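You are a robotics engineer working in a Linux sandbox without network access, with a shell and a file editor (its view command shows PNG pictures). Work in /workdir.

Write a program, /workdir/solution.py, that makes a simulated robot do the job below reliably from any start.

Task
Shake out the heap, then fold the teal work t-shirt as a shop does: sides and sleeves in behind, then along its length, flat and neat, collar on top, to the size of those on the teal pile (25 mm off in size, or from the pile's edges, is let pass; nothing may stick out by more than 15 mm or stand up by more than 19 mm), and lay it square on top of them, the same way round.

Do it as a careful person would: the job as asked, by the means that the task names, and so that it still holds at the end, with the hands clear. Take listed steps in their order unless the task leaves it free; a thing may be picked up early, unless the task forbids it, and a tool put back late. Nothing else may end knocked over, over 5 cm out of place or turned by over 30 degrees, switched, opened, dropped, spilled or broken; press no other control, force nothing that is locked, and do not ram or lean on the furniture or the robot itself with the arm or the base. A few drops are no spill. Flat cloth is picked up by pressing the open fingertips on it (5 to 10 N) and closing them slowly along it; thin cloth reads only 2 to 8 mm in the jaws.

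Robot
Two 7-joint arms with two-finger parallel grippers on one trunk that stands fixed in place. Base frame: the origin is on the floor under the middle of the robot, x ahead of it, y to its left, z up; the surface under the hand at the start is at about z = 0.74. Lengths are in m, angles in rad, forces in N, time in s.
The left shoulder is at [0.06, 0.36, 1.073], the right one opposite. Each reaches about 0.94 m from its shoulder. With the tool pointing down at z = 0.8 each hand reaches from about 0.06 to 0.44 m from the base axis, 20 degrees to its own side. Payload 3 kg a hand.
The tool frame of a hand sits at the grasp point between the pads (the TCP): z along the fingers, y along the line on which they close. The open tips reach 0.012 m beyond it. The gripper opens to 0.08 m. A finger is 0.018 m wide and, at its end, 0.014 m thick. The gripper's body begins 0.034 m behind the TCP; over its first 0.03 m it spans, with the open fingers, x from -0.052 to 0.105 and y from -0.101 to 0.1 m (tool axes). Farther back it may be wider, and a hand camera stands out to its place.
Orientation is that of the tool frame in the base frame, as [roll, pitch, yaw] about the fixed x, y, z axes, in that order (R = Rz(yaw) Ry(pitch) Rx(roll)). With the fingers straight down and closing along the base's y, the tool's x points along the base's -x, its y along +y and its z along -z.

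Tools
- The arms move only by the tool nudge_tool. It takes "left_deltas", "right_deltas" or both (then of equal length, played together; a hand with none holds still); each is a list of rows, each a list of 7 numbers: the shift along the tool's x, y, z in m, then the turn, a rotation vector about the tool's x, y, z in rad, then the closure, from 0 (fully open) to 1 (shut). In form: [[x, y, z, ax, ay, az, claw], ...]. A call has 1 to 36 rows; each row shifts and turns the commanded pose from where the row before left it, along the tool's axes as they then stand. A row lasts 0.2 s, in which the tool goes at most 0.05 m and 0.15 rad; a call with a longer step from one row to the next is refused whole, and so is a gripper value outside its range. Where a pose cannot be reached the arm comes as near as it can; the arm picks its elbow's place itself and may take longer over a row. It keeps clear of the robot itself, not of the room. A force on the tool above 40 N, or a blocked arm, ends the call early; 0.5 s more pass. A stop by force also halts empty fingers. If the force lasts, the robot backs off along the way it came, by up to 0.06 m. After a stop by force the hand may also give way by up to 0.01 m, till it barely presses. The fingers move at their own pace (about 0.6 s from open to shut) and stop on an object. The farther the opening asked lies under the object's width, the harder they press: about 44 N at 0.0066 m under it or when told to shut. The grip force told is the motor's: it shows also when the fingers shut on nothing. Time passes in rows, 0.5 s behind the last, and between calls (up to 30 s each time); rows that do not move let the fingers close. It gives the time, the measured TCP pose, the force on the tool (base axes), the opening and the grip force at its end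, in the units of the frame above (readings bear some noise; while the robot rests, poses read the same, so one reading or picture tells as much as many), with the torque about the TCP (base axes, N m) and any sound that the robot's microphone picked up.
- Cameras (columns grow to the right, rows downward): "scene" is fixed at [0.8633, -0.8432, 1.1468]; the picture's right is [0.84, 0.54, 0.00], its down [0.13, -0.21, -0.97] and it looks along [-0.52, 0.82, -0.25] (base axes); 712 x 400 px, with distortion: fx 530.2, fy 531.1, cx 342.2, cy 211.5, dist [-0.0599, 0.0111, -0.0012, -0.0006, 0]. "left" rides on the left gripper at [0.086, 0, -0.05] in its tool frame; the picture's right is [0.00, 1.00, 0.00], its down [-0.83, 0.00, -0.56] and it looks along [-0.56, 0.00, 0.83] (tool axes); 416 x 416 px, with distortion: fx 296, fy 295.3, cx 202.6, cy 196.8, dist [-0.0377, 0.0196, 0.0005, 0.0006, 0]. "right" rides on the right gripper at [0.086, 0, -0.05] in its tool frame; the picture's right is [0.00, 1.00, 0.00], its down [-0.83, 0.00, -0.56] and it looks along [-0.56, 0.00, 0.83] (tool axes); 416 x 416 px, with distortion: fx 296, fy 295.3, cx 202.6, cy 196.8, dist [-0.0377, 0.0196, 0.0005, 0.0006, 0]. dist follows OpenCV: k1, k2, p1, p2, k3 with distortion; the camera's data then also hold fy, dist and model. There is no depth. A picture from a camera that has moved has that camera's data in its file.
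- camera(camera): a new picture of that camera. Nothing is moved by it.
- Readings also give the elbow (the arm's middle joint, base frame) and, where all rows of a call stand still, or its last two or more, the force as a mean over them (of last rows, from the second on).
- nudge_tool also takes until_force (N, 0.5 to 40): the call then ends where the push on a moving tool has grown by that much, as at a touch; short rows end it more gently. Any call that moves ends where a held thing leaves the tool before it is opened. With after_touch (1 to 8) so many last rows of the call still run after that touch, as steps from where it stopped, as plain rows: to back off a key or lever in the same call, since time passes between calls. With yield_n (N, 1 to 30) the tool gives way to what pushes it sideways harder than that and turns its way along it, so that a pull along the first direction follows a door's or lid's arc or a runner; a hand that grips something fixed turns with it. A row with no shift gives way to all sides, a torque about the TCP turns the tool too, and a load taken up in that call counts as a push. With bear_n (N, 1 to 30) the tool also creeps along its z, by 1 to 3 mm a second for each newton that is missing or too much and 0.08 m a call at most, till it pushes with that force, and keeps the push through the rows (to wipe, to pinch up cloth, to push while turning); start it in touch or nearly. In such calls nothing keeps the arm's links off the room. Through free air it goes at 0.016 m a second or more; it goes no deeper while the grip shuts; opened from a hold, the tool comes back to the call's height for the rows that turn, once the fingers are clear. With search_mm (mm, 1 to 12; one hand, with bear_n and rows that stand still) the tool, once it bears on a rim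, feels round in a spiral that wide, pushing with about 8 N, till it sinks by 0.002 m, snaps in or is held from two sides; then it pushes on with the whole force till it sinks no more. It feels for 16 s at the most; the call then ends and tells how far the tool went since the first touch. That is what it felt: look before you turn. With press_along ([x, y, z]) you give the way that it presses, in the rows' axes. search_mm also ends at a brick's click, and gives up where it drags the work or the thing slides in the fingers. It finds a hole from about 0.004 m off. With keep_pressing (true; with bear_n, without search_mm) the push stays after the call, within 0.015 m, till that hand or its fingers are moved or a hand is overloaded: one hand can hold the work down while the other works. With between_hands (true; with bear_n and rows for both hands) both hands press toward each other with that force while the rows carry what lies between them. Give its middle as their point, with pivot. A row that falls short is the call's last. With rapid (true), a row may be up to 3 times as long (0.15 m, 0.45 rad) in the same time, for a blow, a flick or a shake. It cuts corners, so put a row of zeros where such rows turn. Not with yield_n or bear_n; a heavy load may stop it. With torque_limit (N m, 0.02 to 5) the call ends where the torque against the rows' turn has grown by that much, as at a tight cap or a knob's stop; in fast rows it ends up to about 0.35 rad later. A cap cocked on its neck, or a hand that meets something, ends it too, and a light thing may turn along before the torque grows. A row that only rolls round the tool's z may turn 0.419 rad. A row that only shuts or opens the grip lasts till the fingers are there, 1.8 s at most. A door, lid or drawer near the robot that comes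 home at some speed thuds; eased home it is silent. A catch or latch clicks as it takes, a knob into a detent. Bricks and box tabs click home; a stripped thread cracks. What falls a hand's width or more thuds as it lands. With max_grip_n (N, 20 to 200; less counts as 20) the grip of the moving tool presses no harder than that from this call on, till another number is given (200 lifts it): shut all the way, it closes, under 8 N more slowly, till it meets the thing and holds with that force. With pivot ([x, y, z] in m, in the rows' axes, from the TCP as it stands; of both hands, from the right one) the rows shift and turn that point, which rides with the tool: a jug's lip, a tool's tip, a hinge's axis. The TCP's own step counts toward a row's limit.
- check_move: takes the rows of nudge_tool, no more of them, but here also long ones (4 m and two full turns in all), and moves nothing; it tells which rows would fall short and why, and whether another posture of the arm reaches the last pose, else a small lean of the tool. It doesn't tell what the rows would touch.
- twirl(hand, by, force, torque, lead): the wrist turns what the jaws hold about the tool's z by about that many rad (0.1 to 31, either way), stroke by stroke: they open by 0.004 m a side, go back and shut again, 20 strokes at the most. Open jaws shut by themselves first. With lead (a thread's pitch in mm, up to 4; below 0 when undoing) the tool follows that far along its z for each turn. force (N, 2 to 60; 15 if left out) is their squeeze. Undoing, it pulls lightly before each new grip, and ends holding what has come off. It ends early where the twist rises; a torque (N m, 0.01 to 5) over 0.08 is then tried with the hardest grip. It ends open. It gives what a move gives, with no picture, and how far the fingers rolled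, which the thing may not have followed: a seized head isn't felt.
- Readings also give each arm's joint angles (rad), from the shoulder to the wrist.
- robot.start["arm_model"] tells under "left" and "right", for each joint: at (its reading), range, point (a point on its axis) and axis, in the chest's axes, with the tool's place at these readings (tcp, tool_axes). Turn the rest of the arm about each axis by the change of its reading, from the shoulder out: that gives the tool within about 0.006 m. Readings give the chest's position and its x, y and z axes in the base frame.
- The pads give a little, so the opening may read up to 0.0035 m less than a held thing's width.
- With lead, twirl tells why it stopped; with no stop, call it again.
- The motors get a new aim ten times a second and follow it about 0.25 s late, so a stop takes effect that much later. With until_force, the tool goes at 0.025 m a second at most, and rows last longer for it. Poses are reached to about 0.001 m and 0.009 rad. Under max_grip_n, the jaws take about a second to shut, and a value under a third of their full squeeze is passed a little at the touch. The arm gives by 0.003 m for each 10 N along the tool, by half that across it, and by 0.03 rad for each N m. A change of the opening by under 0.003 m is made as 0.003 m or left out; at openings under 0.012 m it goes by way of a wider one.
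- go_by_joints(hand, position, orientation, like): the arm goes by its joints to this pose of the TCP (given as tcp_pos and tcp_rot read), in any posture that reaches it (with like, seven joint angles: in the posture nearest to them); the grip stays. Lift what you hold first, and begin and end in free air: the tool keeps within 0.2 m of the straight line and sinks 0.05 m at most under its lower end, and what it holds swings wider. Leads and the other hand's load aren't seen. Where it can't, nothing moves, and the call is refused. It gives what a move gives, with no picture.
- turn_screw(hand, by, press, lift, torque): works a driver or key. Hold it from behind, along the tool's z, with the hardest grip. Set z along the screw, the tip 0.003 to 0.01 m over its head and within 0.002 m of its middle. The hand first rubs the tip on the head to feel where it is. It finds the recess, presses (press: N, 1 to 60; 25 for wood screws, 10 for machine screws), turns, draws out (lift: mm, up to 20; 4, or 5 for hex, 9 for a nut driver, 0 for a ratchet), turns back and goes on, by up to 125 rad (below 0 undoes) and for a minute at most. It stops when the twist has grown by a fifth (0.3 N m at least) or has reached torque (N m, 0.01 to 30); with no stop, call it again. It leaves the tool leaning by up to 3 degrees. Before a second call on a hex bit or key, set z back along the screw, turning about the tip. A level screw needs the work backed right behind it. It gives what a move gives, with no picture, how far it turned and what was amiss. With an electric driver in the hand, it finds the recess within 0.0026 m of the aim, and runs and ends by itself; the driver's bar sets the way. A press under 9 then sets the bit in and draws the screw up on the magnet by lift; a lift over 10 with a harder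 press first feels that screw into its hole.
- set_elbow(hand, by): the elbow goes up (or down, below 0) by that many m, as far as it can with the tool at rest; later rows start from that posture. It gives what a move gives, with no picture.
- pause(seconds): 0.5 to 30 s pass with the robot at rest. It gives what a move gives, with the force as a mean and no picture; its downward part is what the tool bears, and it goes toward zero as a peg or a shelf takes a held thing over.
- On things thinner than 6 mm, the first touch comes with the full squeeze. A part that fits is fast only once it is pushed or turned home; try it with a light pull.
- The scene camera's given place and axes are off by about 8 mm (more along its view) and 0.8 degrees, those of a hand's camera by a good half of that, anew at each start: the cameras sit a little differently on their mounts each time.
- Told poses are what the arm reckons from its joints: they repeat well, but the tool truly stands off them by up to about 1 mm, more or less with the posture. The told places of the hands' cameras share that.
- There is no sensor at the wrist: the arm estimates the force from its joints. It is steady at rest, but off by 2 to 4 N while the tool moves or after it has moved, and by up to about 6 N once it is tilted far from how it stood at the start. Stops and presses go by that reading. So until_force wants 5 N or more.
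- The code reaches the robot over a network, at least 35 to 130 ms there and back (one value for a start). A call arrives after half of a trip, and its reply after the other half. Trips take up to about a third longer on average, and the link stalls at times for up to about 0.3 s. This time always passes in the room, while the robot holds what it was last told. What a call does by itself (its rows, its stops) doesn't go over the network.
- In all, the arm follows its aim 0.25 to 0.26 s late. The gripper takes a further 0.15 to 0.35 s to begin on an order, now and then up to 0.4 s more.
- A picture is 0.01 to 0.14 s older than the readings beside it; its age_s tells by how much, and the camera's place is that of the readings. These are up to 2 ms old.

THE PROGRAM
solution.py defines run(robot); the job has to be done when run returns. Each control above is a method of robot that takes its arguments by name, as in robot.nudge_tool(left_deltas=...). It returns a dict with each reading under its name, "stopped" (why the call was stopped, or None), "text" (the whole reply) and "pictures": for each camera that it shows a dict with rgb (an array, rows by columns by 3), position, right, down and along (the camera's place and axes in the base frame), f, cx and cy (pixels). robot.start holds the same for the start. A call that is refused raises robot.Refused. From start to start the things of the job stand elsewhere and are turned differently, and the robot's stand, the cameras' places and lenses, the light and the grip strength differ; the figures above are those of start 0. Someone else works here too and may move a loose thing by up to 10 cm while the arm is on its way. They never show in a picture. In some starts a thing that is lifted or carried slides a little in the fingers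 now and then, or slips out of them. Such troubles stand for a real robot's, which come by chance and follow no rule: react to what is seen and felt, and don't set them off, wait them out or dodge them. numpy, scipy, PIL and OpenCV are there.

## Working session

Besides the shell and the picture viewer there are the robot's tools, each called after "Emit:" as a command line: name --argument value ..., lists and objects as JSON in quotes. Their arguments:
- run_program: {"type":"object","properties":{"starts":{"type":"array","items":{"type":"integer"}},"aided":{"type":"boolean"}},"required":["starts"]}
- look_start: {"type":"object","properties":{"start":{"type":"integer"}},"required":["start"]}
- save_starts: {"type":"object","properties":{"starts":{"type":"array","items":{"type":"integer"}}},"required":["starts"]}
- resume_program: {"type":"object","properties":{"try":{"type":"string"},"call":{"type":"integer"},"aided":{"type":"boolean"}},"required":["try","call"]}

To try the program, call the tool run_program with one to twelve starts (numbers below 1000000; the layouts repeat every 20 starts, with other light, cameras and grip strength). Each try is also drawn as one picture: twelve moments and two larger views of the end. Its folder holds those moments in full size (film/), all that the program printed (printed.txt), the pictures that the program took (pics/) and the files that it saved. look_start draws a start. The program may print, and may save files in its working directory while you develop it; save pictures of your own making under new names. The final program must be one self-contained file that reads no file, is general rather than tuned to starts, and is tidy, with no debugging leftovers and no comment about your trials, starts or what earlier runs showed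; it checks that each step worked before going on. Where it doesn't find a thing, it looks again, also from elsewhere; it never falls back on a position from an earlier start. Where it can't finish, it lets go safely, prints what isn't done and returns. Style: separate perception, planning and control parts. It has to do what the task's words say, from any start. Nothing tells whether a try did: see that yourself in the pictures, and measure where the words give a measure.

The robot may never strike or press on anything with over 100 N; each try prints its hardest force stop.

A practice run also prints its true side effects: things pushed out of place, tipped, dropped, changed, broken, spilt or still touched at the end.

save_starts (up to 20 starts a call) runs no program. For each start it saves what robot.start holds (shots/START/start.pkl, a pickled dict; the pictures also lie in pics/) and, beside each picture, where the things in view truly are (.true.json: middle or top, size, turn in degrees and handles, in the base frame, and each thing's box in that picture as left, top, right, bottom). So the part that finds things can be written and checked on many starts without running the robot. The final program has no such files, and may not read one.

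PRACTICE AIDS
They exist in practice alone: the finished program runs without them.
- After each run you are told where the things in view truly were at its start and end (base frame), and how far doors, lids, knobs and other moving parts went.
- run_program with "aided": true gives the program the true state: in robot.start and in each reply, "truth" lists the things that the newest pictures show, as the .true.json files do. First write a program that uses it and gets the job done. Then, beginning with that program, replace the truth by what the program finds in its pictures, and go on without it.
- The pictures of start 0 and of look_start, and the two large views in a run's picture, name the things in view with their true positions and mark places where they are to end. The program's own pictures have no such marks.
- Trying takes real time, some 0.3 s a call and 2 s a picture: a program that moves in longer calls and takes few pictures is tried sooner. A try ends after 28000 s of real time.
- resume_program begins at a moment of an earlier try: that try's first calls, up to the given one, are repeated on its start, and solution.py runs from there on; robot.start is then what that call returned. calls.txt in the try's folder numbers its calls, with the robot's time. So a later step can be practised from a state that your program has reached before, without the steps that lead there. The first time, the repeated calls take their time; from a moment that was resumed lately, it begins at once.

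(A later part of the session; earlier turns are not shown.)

View /workdir/dev/va.png

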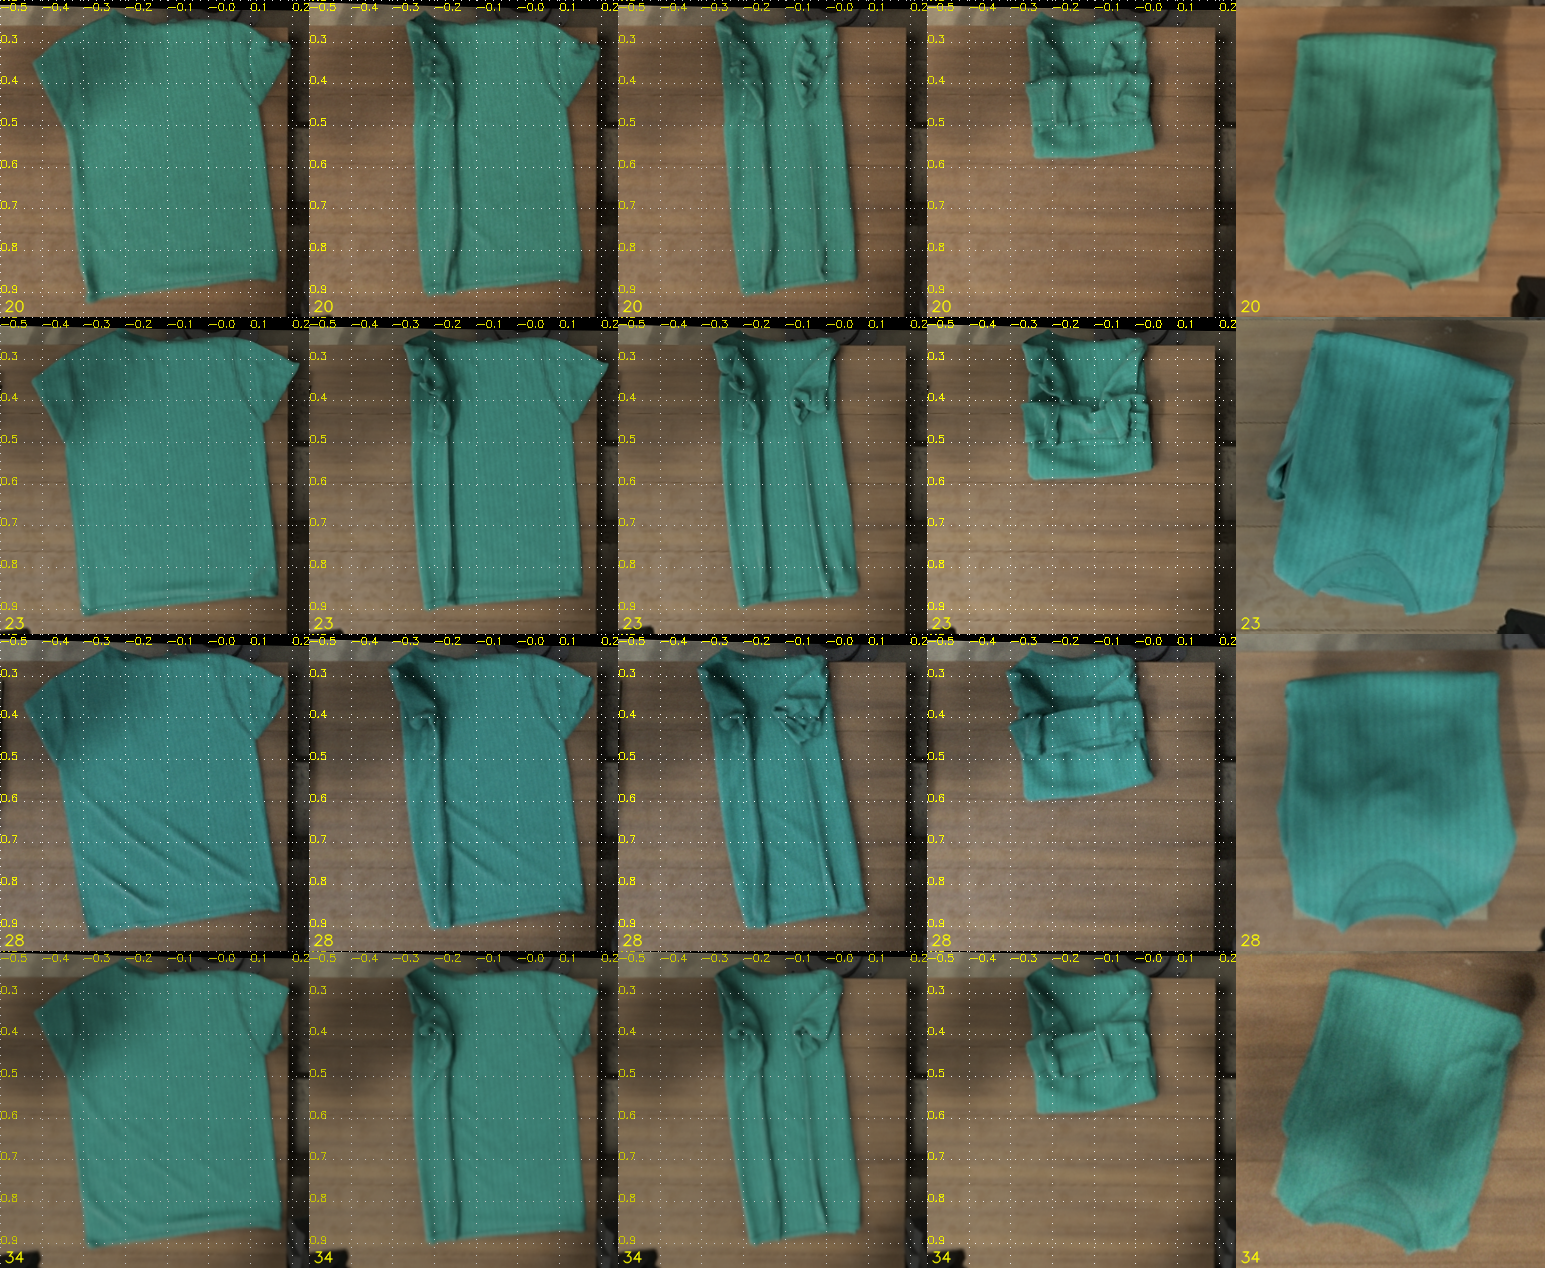

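View /workdir/dev/vb.png

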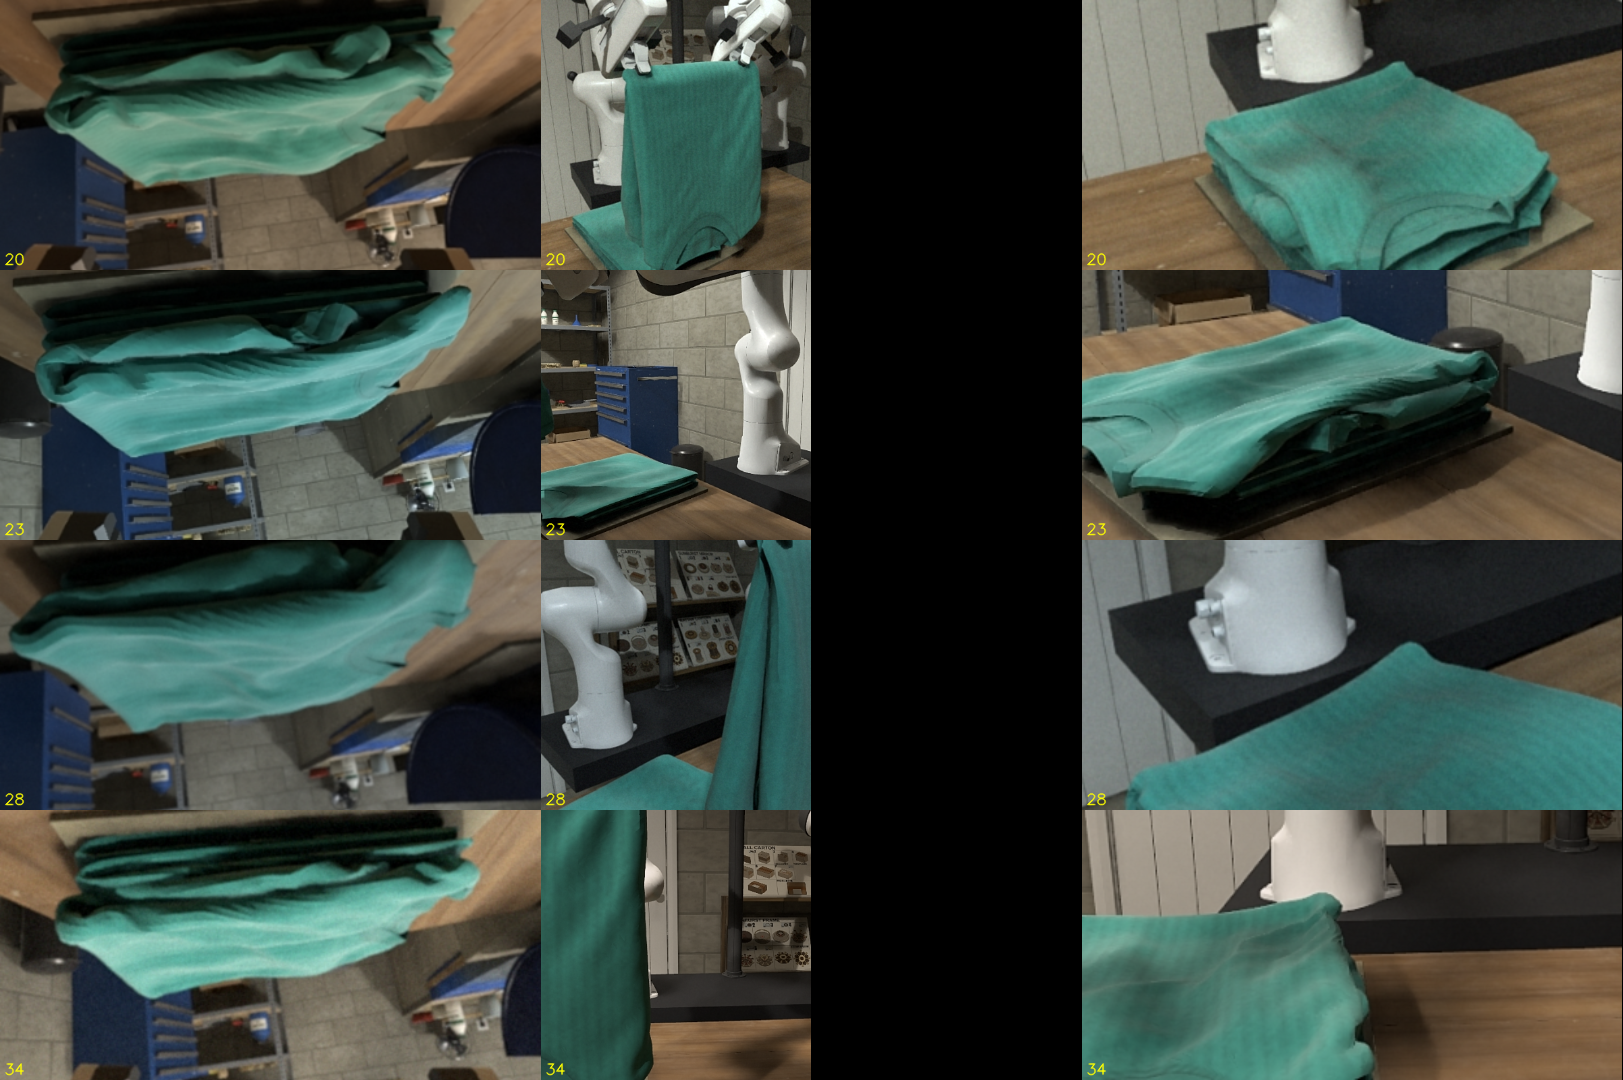

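View /workdir/dev/vc.png

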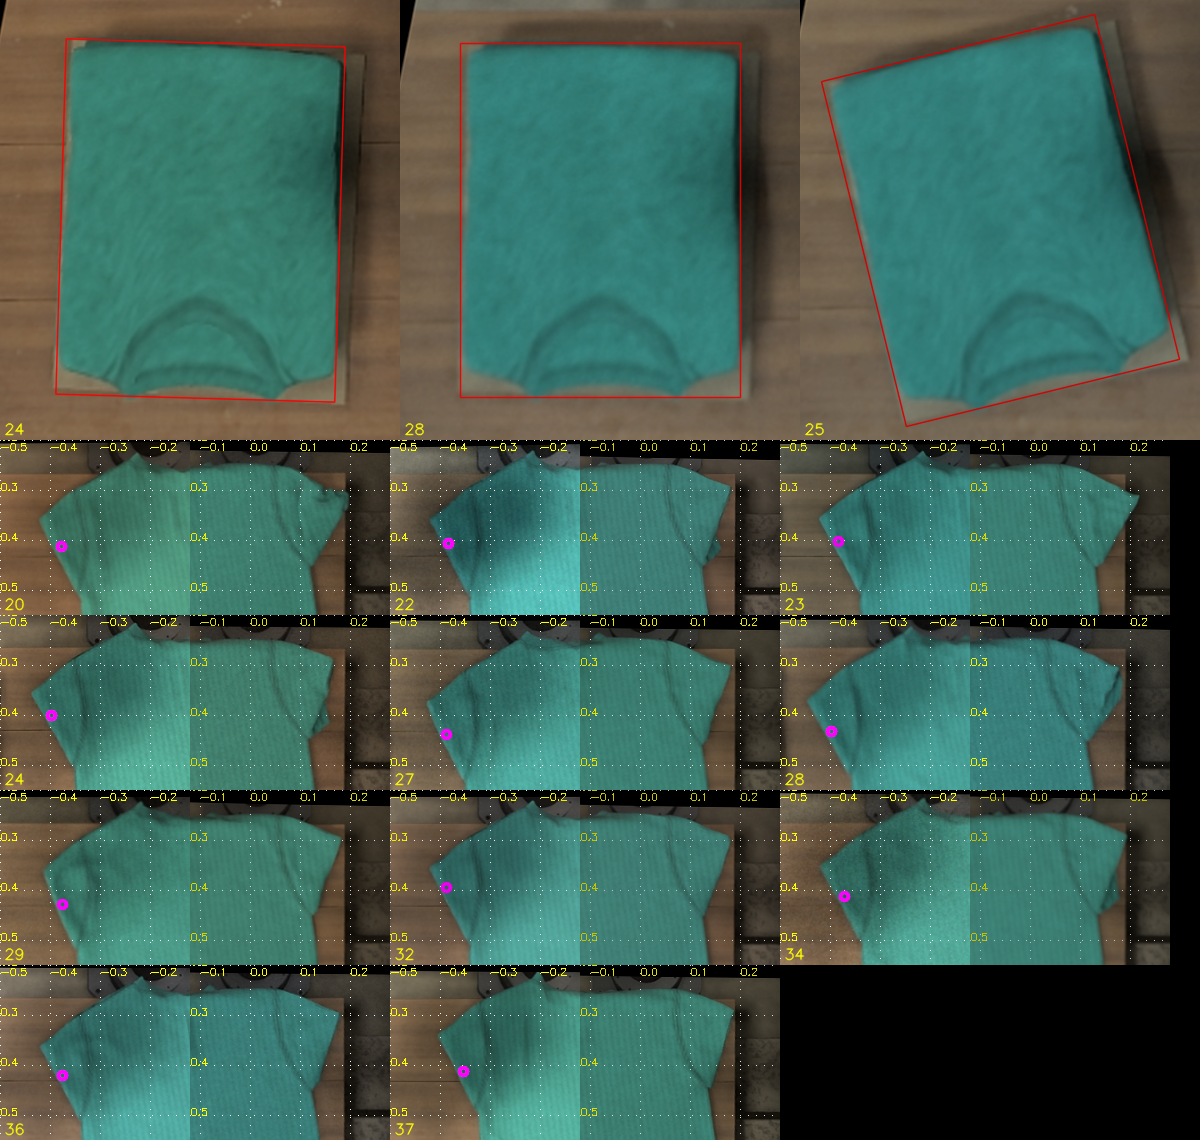

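```bash
cd /workdir; for s in 20 22 23 28 29 32 34 36 37; do echo "== $s"; grep -E "^\s+\* (body|edges|grips|packet|length fold)" runs/030_start$s/log.txt | tail -12 | grep -v "body" | cut -c1-170; done
```

```text
== 20
  * edges [[274, 323, 291, 251, 231, 233, 233, 233, 233, 232, 234, 232], [291, 280, 263, 245, 232, 232, 233, 234, 234, 232, 232, 224]]
  * grips {left: [-0.510, 0.258], right: [-0.028, 0.210]}
  * edges [[241, 269, 236, 198, 183, 185, 188, 188, 189, 189, 192, 189], [178, 177, 179, 180, 185, 186, 185, 186, 189, 190, 191, 187]]
  * grips {right: [-0.497, 0.228], left: [-0.028, 0.175]}
  * edges [[144, 142, 138, 139, 141, 141, 141, 141, 143, 143, 140, 140], [135, 136, 136, 138, 143, 143, 140, 140, 139, 142, 143, 142]]
  * length fold -0.316 -0.105
  * packet -0.314 {left: 0.142, right: -0.147} 0.366
  * edges [[144, 144, 142, 145, 145, 143, 139, 138, 140, 142, 141], [136, 136, 138, 138, 138, 140, 142, 141, 143, 147, 142]]
== 22
  * edges [[298, 302, 278, 274, 234, 235, 237, 237, 237, 234, 233, 225], [293, 282, 265, 246, 236, 237, 237, 235, 234, 234, 235, 233]]
  * grips {left: [-0.513, 0.263], right: [-0.028, 0.219]}
  * edges [[254, 248, 224, 222, 185, 187, 186, 188, 187, 187, 186, 180], [178, 177, 179, 181, 182, 185, 186, 187, 188, 186, 185, 186]]
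  * grips {right: [-0.511, 0.224], left: [-0.028, 0.168]}
  * edges [[140, 138, 138, 139, 142, 143, 143, 144, 143, 144, 142, 144], [134, 134, 136, 138, 141, 141, 144, 144, 144, 143, 144, 143]]
  * length fold -0.314 -0.100
== 23
  * edges [[305, 337, 298, 265, 238, 239, 238, 237, 239, 239, 238, 235], [300, 292, 269, 248, 239, 238, 238, 238, 237, 238, 238, 239]]
  * grips {left: [-0.513, 0.269], right: [-0.028, 0.225]}
  * edges [[263, 286, 248, 215, 193, 194, 194, 194, 195, 195, 194, 192], [184, 186, 187, 189, 192, 194, 194, 194, 196, 195, 193, 187]]
  * grips {right: [-0.475, 0.225], left: [-0.028, 0.179]}
  * edges [[157, 147, 142, 140, 142, 143, 146, 148, 148, 147, 146, 147], [129, 134, 137, 139, 141, 144, 145, 146, 149, 148, 145, 145]]
  * length fold -0.311 -0.095
  * packet -0.296 {left: 0.145, right: -0.141} 0.384
  * edges [[155, 147, 145, 145, 145, 148, 146, 146, 147, 146, 145, 144], [130, 130, 133, 135, 137, 138, 137, 141, 143, 143, 141, 140]]
== 28
  * edges [[289, 331, 325, 283, 240, 240, 238, 236, 234, 232, 234, 234], [291, 280, 261, 245, 238, 238, 238, 237, 237, 234, 231, 227]]
  * grips {left: [-0.509, 0.258], right: [-0.028, 0.213]}
  * edges [[248, 281, 273, 224, 195, 197, 196, 195, 194, 193, 192, 191], [193, 185, 187, 190, 195, 195, 196, 195, 194, 192, 195, 188]]
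  * grips {right: [-0.495, 0.252], left: [-0.028, 0.177]}
  * edges [[155, 153, 151, 150, 150, 150, 150, 150, 151, 151, 150, 148], [143, 139, 142, 144, 149, 151, 150, 150, 150, 148, 152, 145]]
  * length fold -0.316 -0.090
  * packet -0.308 {left: 0.150, right: -0.162} 0.372
  * edges [[153, 153, 151, 154, 154, 153, 150, 149, 148, 148, 150], [149, 145, 143, 145, 146, 147, 148, 151, 151, 162, 148]]
== 29
  * edges [[294, 312, 287, 260, 239, 238, 236, 235, 236, 235, 236, 233], [276, 272, 261, 247, 236, 237, 237, 236, 236, 236, 234, 229]]
  * grips {left: [-0.496, 0.251], right: [-0.028, 0.218]}
  * edges [[257, 258, 231, 211, 194, 196, 195, 195, 195, 193, 193, 191], [191, 177, 182, 185, 190, 194, 195, 196, 195, 194, 193, 193]]
  * grips {right: [-0.510, 0.233], left: [-0.028, 0.179]}
  * edges [[148, 148, 146, 146, 147, 147, 147, 148, 148, 148, 150, 149], [135, 128, 131, 136, 141, 147, 148, 149, 150, 149, 148, 149]]
  * length fold -0.316 -0.095
  * packet -0.309 {left: 0.150, right: -0.145} 0.371
  * edges [[152, 153, 152, 155, 154, 151, 150, 149, 150, 150, 149], [131, 126, 123, 130, 138, 139, 138, 139, 138, 144, 143]]
== 32
  * edges [[303, 300, 276, 251, 236, 236, 237, 235, 236, 236, 236, 233], [292, 284, 265, 245, 237, 237, 236, 237, 236, 238, 236, 230]]
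  * grips {left: [-0.524, 0.267], right: [-0.028, 0.216]}
  * edges [[256, 246, 224, 202, 191, 193, 192, 192, 192, 193, 193, 187], [177, 180, 181, 183, 187, 192, 193, 193, 191, 193, 192, 193]]
  * grips {right: [-0.507, 0.221], left: [-0.028, 0.174]}
  * edges [[144, 139, 137, 137, 140, 143, 145, 147, 147, 145, 143, 142], [128, 133, 132, 133, 139, 145, 146, 145, 145, 144, 146, 147]]
  * length fold -0.316 -0.100
  * packet -0.307 {left: 0.141, right: -0.145} 0.373
  * edges [[146, 141, 139, 146, 147, 142, 141, 143, 141, 141, 141], [129, 131, 132, 139, 139, 140, 143, 140, 139, 145, 145]]
== 34
  * edges [[303, 308, 286, 286, 239, 239, 239, 237, 237, 234, 237, 237], [294, 282, 266, 248, 237, 240, 238, 238, 236, 236, 235, 236]]
  * grips {left: [-0.502, 0.258], right: [-0.028, 0.222]}
  * edges [[268, 258, 239, 237, 194, 193, 194, 193, 192, 191, 193, 191], [182, 178, 182, 188, 192, 194, 194, 193, 193, 190, 195, 194]]
  * grips {right: [-0.479, 0.227], left: [-0.028, 0.177]}
  * edges [[166, 148, 145, 143, 143, 142, 141, 140, 139, 140, 139, 131], [131, 132, 134, 138, 142, 143, 141, 141, 140, 137, 140, 140]]
  * length fold -0.314 -0.095
  * packet -0.307 {left: 0.144, right: -0.142} 0.373
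  * edges [[164, 159, 151, 148, 147, 147, 146, 147, 148, 145, 144], [132, 131, 132, 133, 134, 134, 137, 140, 143, 142, 142]]
== 36
  * edges [[275, 317, 292, 265, 236, 236, 234, 232, 231, 232, 232, 228], [282, 270, 254, 238, 233, 234, 235, 234, 234, 230, 230, 229]]
  * grips {left: [-0.510, 0.250], right: [-0.028, 0.215]}
  * edges [[248, 259, 234, 212, 193, 194, 194, 194, 192, 192, 193, 190], [180, 177, 179, 181, 189, 193, 194, 196, 195, 192, 190, 190]]
  * grips {right: [-0.509, 0.233], left: [-0.028, 0.176]}
  * edges [[136, 136, 135, 136, 140, 140, 141, 140, 140, 140, 142, 143], [127, 127, 127, 129, 134, 138, 141, 143, 143, 141, 139, 138]]
  * length fold -0.316 -0.090
  * packet -0.311 {left: 0.142, right: -0.155} 0.369
  * edges [[136, 135, 137, 139, 139, 140, 139, 138, 140, 142, 142], [125, 125, 126, 127, 127, 129, 131, 135, 139, 154, 155]]
== 37
  * edges [[274, 306, 281, 257, 233, 232, 233, 234, 231, 231, 228, 222], [283, 272, 257, 240, 233, 233, 234, 232, 231, 230, 230, 226]]
  * grips {left: [-0.497, 0.247], right: [-0.028, 0.214]}
  * edges [[236, 248, 227, 207, 189, 190, 190, 194, 194, 193, 189, 181], [192, 178, 181, 184, 187, 188, 193, 193, 196, 193, 187, 185]]
  * grips {right: [-0.479, 0.213], left: [-0.028, 0.169]}
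  * edges [[158, 147, 140, 140, 146, 149, 150, 149, 151, 149, 148, 148], [146, 133, 136, 140, 143, 147, 150, 152, 152, 151, 146, 145]]
  * length fold -0.314 -0.065
```

```bash
cd /workdir; grep -B7 -A8 -E "TROUBLE" runs/030_start22/log.txt | head -30 | cut -c1-330; echo ......; grep -B10 -A3 -E "TROUBLE" runs/030_start37/log.txt | tail -18 | cut -c1-330; cat dev/sv.py
```

```text
    r p=[ 0.795 -0.188  0.759] F=[-1.5, -0.6, 4.3] w=0.0492 q=[0.1, 1.1, 0.2, 1.2, -0.2, 0.9, -1.3]
#122 pinch<fold_length t=324.1 real=3490  
    l p=[0.771 0.041 0.757] F=[-0.9, -0.5, 6.9] w=0.005 q=[0.3, 1.2, 0.3, 0.9, -0.3, 1.0, -0.9] 
    r p=[ 0.795 -0.187  0.758] F=[-0.5, 0.3, 7.0] w=0.0079 q=[0.1, 1.1, 0.2, 1.2, -0.3, 0.9, -1.3]
#123 fold_length<run t=327.4 real=3544 stopped in row 14 (left hand): the force on the tool passed its limit at 40 N (the readings are from after the stop); the commanded pose is now the measured one 
    l p=[0.438 0.006 0.858] F=[-1.7, 0.3, -0.3] w=0.0041 q=[0.3, 0.3, 0.5, 2.3, -0.3, 0.6, -0.5] 
    r p=[ 0.464 -0.227  0.86 ] F=[-0.2, -0.5, 0.0] w=0.0079 q=[-0.1, 0.1, 0.4, 2.6, -0.1, 0.4, -1.3]
  * TROUBLE stopped in row 14 (left hand): the force on the tool passed its limit at 40 N (the readings are from after the stop); the commanded pose is now the measured one
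#124 let_go<put_down t=329.8 real=3611  
    l p=[0.438 0.006 1.008] F=[-0.4, 1.0, -0.1] w=0.0499 q=[0.2, -0.0, 0.6, 2.3, 0.0, 0.9, -0.7] 
    r p=[ 0.464 -0.227  1.01 ] F=[-1.3, -0.1, -1.3] w=0.0502 q=[-0.0, -0.3, 0.3, 2.6, 0.1, 0.9, -1.5]
#125 survey<open_out t=333.2 real=3622  
    l p=[0.468 0.011 1.35 ] F=[-1.6, -1.1, -0.6] w=0.0778 q=[0.2, 0.2, 0.5, 1.2, 0.2, 1.9, 0.7] 
    r p=[ 0.469 -0.422  1.347] F=[-1.1, 1.7, 0.0] w=0.0799 q=[-0.4, -0.2, 0.3, 1.5, -0.0, 2.1, -0.2]
#126 camera left {'own_corners': [[0.474, -0.039, 0.782], [0.496, -0.191, 0.781], [0.371, -0.207, 0.759], [0.343, -0.023, 0.755]], 'neck': [0.251, -0.153, 0.72], 'top_z': 0.801, 'lies_open': 0.29}
#127 camera right {'own_corners': [[0.474, -0.039, 0.782], [0.496, -0.191, 0.781], [0.371, -0.207, 0.759], [0.343, -0.023, 0.755]], 'neck': [0.251, -0.153, 0.72], 'top_z': 0.801, 'lies_open': 0.29}
--
  * tip right [ 0.374 -0.489] [-0.111  0.994]
#154 pinch<pinch_tip t=404.9 real=4329  
    r p=[ 0.372 -0.47   0.763] F=[-0.9, 0.1, 0.7] w=0.0504 q=[-0.4, 0.3, -0.0, 2.9, -0.4, -0.0, -0.1]
#155 press<pinch t=405.9 real=4341  
    r p=[ 0.372 -0.47   0.757] F=[-1.3, -1.0, 1.2] w=0.0504 q=[-0.4, 0.3, -0.1, 2.9, -0.4, -0.0, -0.1]
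#156 pinch<pinch_tip t=407.5 real=4355  
    r p=[ 0.372 -0.47   0.757] F=[-1.7, 0.1, 0.9] w=0.0 q=[-0.4, 0.3, -0.1, 2.9, -0.4, -0.0, -0.1]
  * TROUBLE the right hand holds no cloth
#157 let_go<put_down t=409.9 real=4372  
    l p=[0.351 0.401 1.302] F=[-1.2, -0.9, 1.2] w=0.0499 q=[0.1, -0.8, -0.1, 2.1, -0.1, 1.8, 0.1] 
    r p=[ 0.372 -0.47   0.906] F=[-1.3, -0.5, -0.7] w=0.0494 q=[-0.7, -0.4, 0.4, 2.9, 0.2, 0.6, -0.6]
#158 survey<open_out t=413.3 real=4378  
    l p=[0.469 0.012 1.35 ] F=[0.2, -0.2, 0.7] w=0.0797 q=[0.3, 0.1, 0.3, 1.2, 0.3, 2.0, 0.7] 
......
#81 let_go<put_down t=210.3 real=2710  
    l p=[0.754 0.086 0.901] F=[-0.1, 0.8, -0.3] w=0.0498 q=[0.2, 0.8, 0.2, 1.3, -0.2, 1.0, -2.7] 
    r p=[ 0.719 -0.351  0.899] F=[-0.4, 1.5, -0.9] w=0.0498 q=[0.2, 0.5, -0.2, 1.8, 0.1, 0.8, -3.1]
--
  * shirt [ 0.501 -0.743] 9.130 0.089
  * push [ 0.501 -0.743] 9.130 [ 0.493 -0.417] 9.000 [83.618, 99.000]
#135 push_board<stack t=363.4 real=3958  
    r p=[ 0.48  -0.933  0.76 ] F=[-1.5, 0.0, -1.6] w=0.0801 q=[-1.0, 1.0, 0.0, 1.3, 0.0, 1.0, -2.7]
#136 press<touch_down t=365.2 real=3960  
    r p=[ 0.481 -0.931  0.753] F=[-1.5, 1.9, 6.8] w=0.0798 q=[-1.0, 1.0, 0.0, 1.3, 0.0, 1.0, -2.7]
#137 push_board<stack t=366.0 real=3962  
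    r p=[ 0.481 -0.931  0.753] F=[-1.9, 2.2, 5.0] w=0.0798 q=[-1.0, 1.0, 0.0, 1.3, 0.0, 1.0, -2.7]
#138 push_board<stack t=370.6 real=3971 stopped in row 20 (right hand): the force on the tool passed its limit at 40 N (the readings are from after the stop); the commanded pose is now the measured one 
    r p=[ 0.429 -0.746  0.754] F=[-1.2, 0.0, -0.9] w=0.0801 q=[-0.9, 0.6, 0.1, 2.2, 0.2, 0.5, -2.4]
  * TROUBLE stopped in row 20 (right hand): the force on the tool passed its limit at 40 N (the readings are from after the stop); the commanded pose is now the measured one
#139 let_go<put_down t=373.0 real=3974  
    l p=[0.47  0.009 1.408] F=[0.7, 0.8, 2.0] w=0.0501 q=[0.4, 0.5, 0.6, 0.4, 0.0, 2.3, 0.9] 
    r p=[ 0.429 -0.745  0.817] F=[-0.6, 0.2, -0.4] w=0.0501 q=[-0.9, 0.4, 0.1, 2.2, 0.2, 0.6, -2.4]
# sv.py RUN TAG INDEX [cols] [starts..]: k-th look of that tag of each start, with marks
exec(open('/workdir/dev/t2.py').read())
def view_of(d,f):
    p=pickle.load(open(f,'rb')); m=pk(d+'/d*_mounts.pkl')
    return View(p,m[0]['mounts'][p['hand']] if m else np.zeros(6))
if __name__=='__main__':
    n=int(sys.argv[1]); tag=sys.argv[2]; k=int(sys.argv[3]); cols=int(sys.argv[4]) if len(sys.argv)>4 else 4
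    ims=[];lab=[]
    for d in runs(n):
        if sys.argv[5:] and sid(d) not in sys.argv[5:]: continue
        fs=sorted(glob.glob(d+f'/p*_{tag}*.pkl'))
        if k>=len(fs) or not fs: continue
        f=fs[k]; c=int(os.path.basename(f)[1:4])
        lines=[];marks=[]
        for g in pk(d+f'/d{c:03d}_*')+pk(d+f'/d{c+1:03d}_*'):
            lines+=[g[x] for x in ('fit',) if x in g]; marks+=list(g.get('marks',[]))
        ims.append(top(view_of(d,f),(.18,1.0,-.58,.3),res=.0027,lines=lines,marks=marks)); lab.append(sid(d))
    show(ims,cols,labels=lab)
```

```bash
cd /workdir; for s in 24 27 29 37; do echo "== $s"; grep -B9 -E "TROUBLE" runs/030_start$s/log.txt | grep -v camera | cut -c1-150 | head -34; done
```

```text
== 24
#70 fold_side<fold_sides t=182.4 real=2105  
    l p=[0.701 0.13  1.25 ] F=[2.0, -2.0, 0.5] w=0.0783 q=[0.4, 0.3, -0.1, 1.2, 0.0, 1.5, -2.7] 
    r p=[ 0.398 -0.17   1.001] F=[1.1, -1.0, 0.4] w=0.0795 q=[1.5, -0.7, -1.0, 2.7, -0.7, 1.0, -2.6]
#71 pinch<fold_side t=185.4 real=2114  
    r p=[0.4   0.139 0.763] F=[1.2, 0.3, 3.7] w=0.0495 q=[2.9, -1.4, -2.0, 2.1, -2.1, 0.9, -2.1]
#72 press<pinch t=186.4 real=2128  
    r p=[0.402 0.139 0.761] F=[-1.2, -0.6, 2.2] w=0.0495 q=[2.9, -1.4, -2.0, 2.1, -2.1, 0.9, -2.1]
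#73 pinch<fold_side t=192.0 real=2226  
    r p=[0.402 0.143 0.758] F=[-0.2, 0.0, 7.3] w=0.0 q=[2.9, -1.4, -2.0, 2.1, -2.1, 0.9, -2.1]
  * TROUBLE the right hand holds no cloth
--
#97 take_sleeves<open_out t=257.9 real=3082  
    l p=[0.351 0.401 1.15 ] F=[1.1, -2.9, 0.0] w=0.0801 q=[0.7, -1.1, -0.5, 2.6, -0.5, 1.5, 0.5]
  * tip right [ 0.609 -0.282] [-0.943  0.333]
#98 pinch<pinch_tip t=261.2 real=3090  
    r p=[ 0.59  -0.276  0.762] F=[1.1, 0.6, 1.0] w=0.0501 q=[0.7, 0.6, -0.5, 2.2, 0.7, 0.5, -1.6]
#99 press<pinch t=262.2 real=3095  
    r p=[ 0.589 -0.276  0.759] F=[0.5, 0.5, 1.3] w=0.0501 q=[0.7, 0.7, -0.5, 2.2, 0.7, 0.5, -1.6]
#100 pinch<pinch_tip t=263.7 real=3106  
    r p=[ 0.589 -0.276  0.759] F=[0.7, 0.6, 1.0] w=0.0 q=[0.7, 0.7, -0.5, 2.2, 0.7, 0.5, -1.6]
  * TROUBLE the right hand holds no cloth
--
  * shirt [ 0.506 -0.66 ] -1.660 0.136
  * tip right [ 0.612 -0.28 ] [-0.952  0.305]
#106 pinch<pinch_tip t=276.2 real=3135  
    r p=[ 0.59  -0.272  0.761] F=[0.6, 0.7, 2.5] w=0.0501 q=[0.2, 0.6, 0.0, 2.2, 0.0, 0.4, -1.1]
#107 press<pinch t=277.2 real=3139  
    r p=[ 0.59  -0.272  0.759] F=[2.1, -0.7, 1.9] w=0.0501 q=[0.2, 0.6, 0.0, 2.2, 0.0, 0.4, -1.1]
#108 pinch<pinch_tip t=278.6 real=3148  
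    r p=[ 0.59  -0.271  0.758] F=[1.5, -0.7, 1.9] w=0.0 q=[0.2, 0.6, 0.0, 2.2, 0.0, 0.4, -1.1]
  * TROUBLE the right hand holds no cloth
--
  * shirt [ 0.506 -0.66 ] -1.660 0.136
  * tip right [ 0.612 -0.278] [-0.962  0.275]
== 27
#118 take_sleeves<open_out t=303.4 real=3729  
    l p=[0.35 0.4  1.15] F=[-1.4, -1.3, -0.1] w=0.08 q=[2.2, 1.0, -2.6, 2.6, 0.4, 1.5, -0.5]
  * tip right [ 0.705 -0.31 ] [-0.825  0.565]
#119 pinch<pinch_tip t=306.3 real=3736  
    r p=[ 0.688 -0.298  0.762] F=[-2.2, 0.3, 0.1] w=0.0502 q=[2.5, -1.0, -2.3, 1.8, -1.0, 0.8, -0.3]
#120 press<pinch t=307.2 real=3744  
    r p=[ 0.688 -0.299  0.756] F=[-1.1, 1.2, 1.7] w=0.0502 q=[2.5, -1.0, -2.3, 1.8, -1.0, 0.8, -0.3]
#121 pinch<pinch_tip t=312.8 real=3794  
    r p=[ 0.688 -0.298  0.754] F=[-2.0, 2.9, 7.4] w=0.0043 q=[2.5, -1.0, -2.3, 1.8, -1.0, 0.8, -0.3]
  * TROUBLE the shirt does not open
--
    l p=[ 0.442 -0.392  0.76 ] F=[-1.3, 0.0, 4.9] w=0.0064 q=[1.2, 1.2, -0.1, 1.1, 0.2, 0.3, -3.2]
#170 fold_side<fold_sides t=445.1 real=4748  
    l p=[ 0.436 -0.377  0.785] F=[-2.0, 0.0, -2.1] w=0.0064 q=[1.1, 1.2, 0.0, 1.3, 0.1, -0.3, -3.3]
#171 pinch<fold_side t=448.3 real=4780  
    r p=[ 0.909 -0.264  0.762] F=[-2.0, 0.4, 1.0] w=0.0354 q=[0.1, 1.3, -0.0, 0.9, 0.1, 0.4, -3.2]
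#172 press<pinch t=449.2 real=4789  
    r p=[ 0.91  -0.264  0.76 ] F=[-1.9, 1.5, 3.1] w=0.0354 q=[0.1, 1.3, -0.0, 0.9, 0.1, 0.4, -3.2]
#173 pinch<fold_side t=451.4 real=4808  
    r p=[ 0.913 -0.264  0.758] F=[-2.1, -0.6, 7.6] w=0.0014 q=[0.1, 1.3, -0.0, 0.9, 0.1, 0.4, -3.2]
  * TROUBLE the right hand holds no cloth
== 29
#32 take_sleeves<open_out t=64.6 real=779  
    l p=[0.349 0.399 1.15 ] F=[0.4, -0.8, -0.8] w=0.08 q=[0.5, -1.0, -0.5, 2.6, -0.4, 1.5, 0.4]
  * tip right [ 0.372 -0.5  ] [-0.02  1.  ]
#33 pinch<pinch_tip t=66.9 real=788  
    r p=[ 0.371 -0.481  0.763] F=[0.3, -0.5, 4.3] w=0.0499 q=[0.2, 0.3, -0.3, 2.8, 1.1, 0.1, -1.2]
#34 press<pinch t=67.8 real=803  
    r p=[ 0.371 -0.48   0.761] F=[0.6, 0.3, 2.9] w=0.0499 q=[0.2, 0.3, -0.3, 2.8, 1.1, 0.1, -1.2]
#35 pinch<pinch_tip t=69.2 real=827  
    r p=[ 0.371 -0.48   0.761] F=[0.6, 0.3, 2.8] w=0.0 q=[0.2, 0.3, -0.3, 2.8, 1.1, 0.1, -1.2]
  * TROUBLE the right hand holds no cloth
--
#163 pinch<lay_on_pile t=418.9 real=4309  
    l p=[0.548 0.028 0.765] F=[1.9, 0.8, 1.3] w=0.049 q=[-0.1, 0.8, 0.7, 2.1, 1.0, 0.1, -2.0] 
    r p=[ 0.579 -0.229  0.764] F=[-0.1, -1.0, 3.7] w=0.049 q=[-0.2, 0.6, 0.4, 2.2, -0.5, 0.4, -1.1]
#164 press<pinch t=419.8 real=4326  
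    l p=[0.548 0.026 0.763] F=[0.9, 1.8, 4.1] w=0.049 q=[-0.1, 0.8, 0.7, 2.1, 1.0, 0.1, -2.0] 
    r p=[ 0.579 -0.229  0.762] F=[0.5, -0.7, 3.3] w=0.049 q=[-0.2, 0.6, 0.4, 2.2, -0.5, 0.4, -1.1]
#165 pinch<lay_on_pile t=421.6 real=4357  
    l p=[0.548 0.025 0.763] F=[0.4, 2.6, 6.2] w=0.0 q=[-0.1, 0.8, 0.7, 2.1, 1.0, 0.1, -2.0] 
    r p=[ 0.58  -0.23   0.763] F=[-0.4, 0.0, 6.9] w=0.0061 q=[-0.2, 0.6, 0.4, 2.2, -0.5, 0.4, -1.1]
  * TROUBLE the left hand holds no cloth
== 37
#78 pinch<shake_and_lay t=201.4 real=2598  
    l p=[0.754 0.087 0.763] F=[0.6, 0.6, -0.3] w=0.051 q=[0.2, 1.1, 0.2, 1.3, -0.2, 0.9, -2.7] 
    r p=[ 0.718 -0.351  0.763] F=[-0.4, -0.7, 0.3] w=0.0496 q=[0.2, 0.8, -0.1, 1.7, 0.2, 0.6, -3.2]
#79 press<pinch t=202.3 real=2610  
    l p=[0.754 0.087 0.757] F=[-0.2, 1.0, -0.4] w=0.051 q=[0.2, 1.1, 0.2, 1.2, -0.2, 0.8, -2.7] 
    r p=[ 0.718 -0.351  0.757] F=[-0.5, -0.6, 0.3] w=0.0496 q=[0.2, 0.8, -0.1, 1.7, 0.2, 0.6, -3.2]
#80 pinch<shake_and_lay t=207.9 real=2686  
    l p=[0.754 0.087 0.756] F=[-3.0, 1.2, 7.1] w=0.0034 q=[0.2, 1.1, 0.2, 1.2, -0.2, 0.8, -2.7] 
    r p=[ 0.719 -0.35   0.754] F=[-1.7, -0.4, 6.7] w=0.0014 q=[0.1, 0.8, -0.1, 1.7, 0.2, 0.6, -3.2]
  * TROUBLE the right hand holds no cloth
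--
  * push [ 0.501 -0.743] 9.130 [ 0.493 -0.417] 9.000 [83.618, 99.000]
#135 push_board<stack t=363.4 real=3958  
    r p=[ 0.48  -0.933  0.76 ] F=[-1.5, 0.0, -1.6] w=0.0801 q=[-1.0, 1.0, 0.0, 1.3, 0.0, 1.0, -2.7]
#136 press<touch_down t=365.2 real=3960  
    r p=[ 0.481 -0.931  0.753] F=[-1.5, 1.9, 6.8] w=0.0798 q=[-1.0, 1.0, 0.0, 1.3, 0.0, 1.0, -2.7]
#137 push_board<stack t=366.0 real=3962  
    r p=[ 0.481 -0.931  0.753] F=[-1.9, 2.2, 5.0] w=0.0798 q=[-1.0, 1.0, 0.0, 1.3, 0.0, 1.0, -2.7]
#138 push_board<stack t=370.6 real=3971 stopped in row 20 (right hand): the force on the tool passed its limit at 40 N (the readings are from after th
    r p=[ 0.429 -0.746  0.754] F=[-1.2, 0.0, -0.9] w=0.0801 q=[-0.9, 0.6, 0.1, 2.2, 0.2, 0.5, -2.4]
  * TROUBLE stopped in row 20 (right hand): the force on the tool passed its limit at 40 N (the readings are from after the stop); the commanded pose 
```

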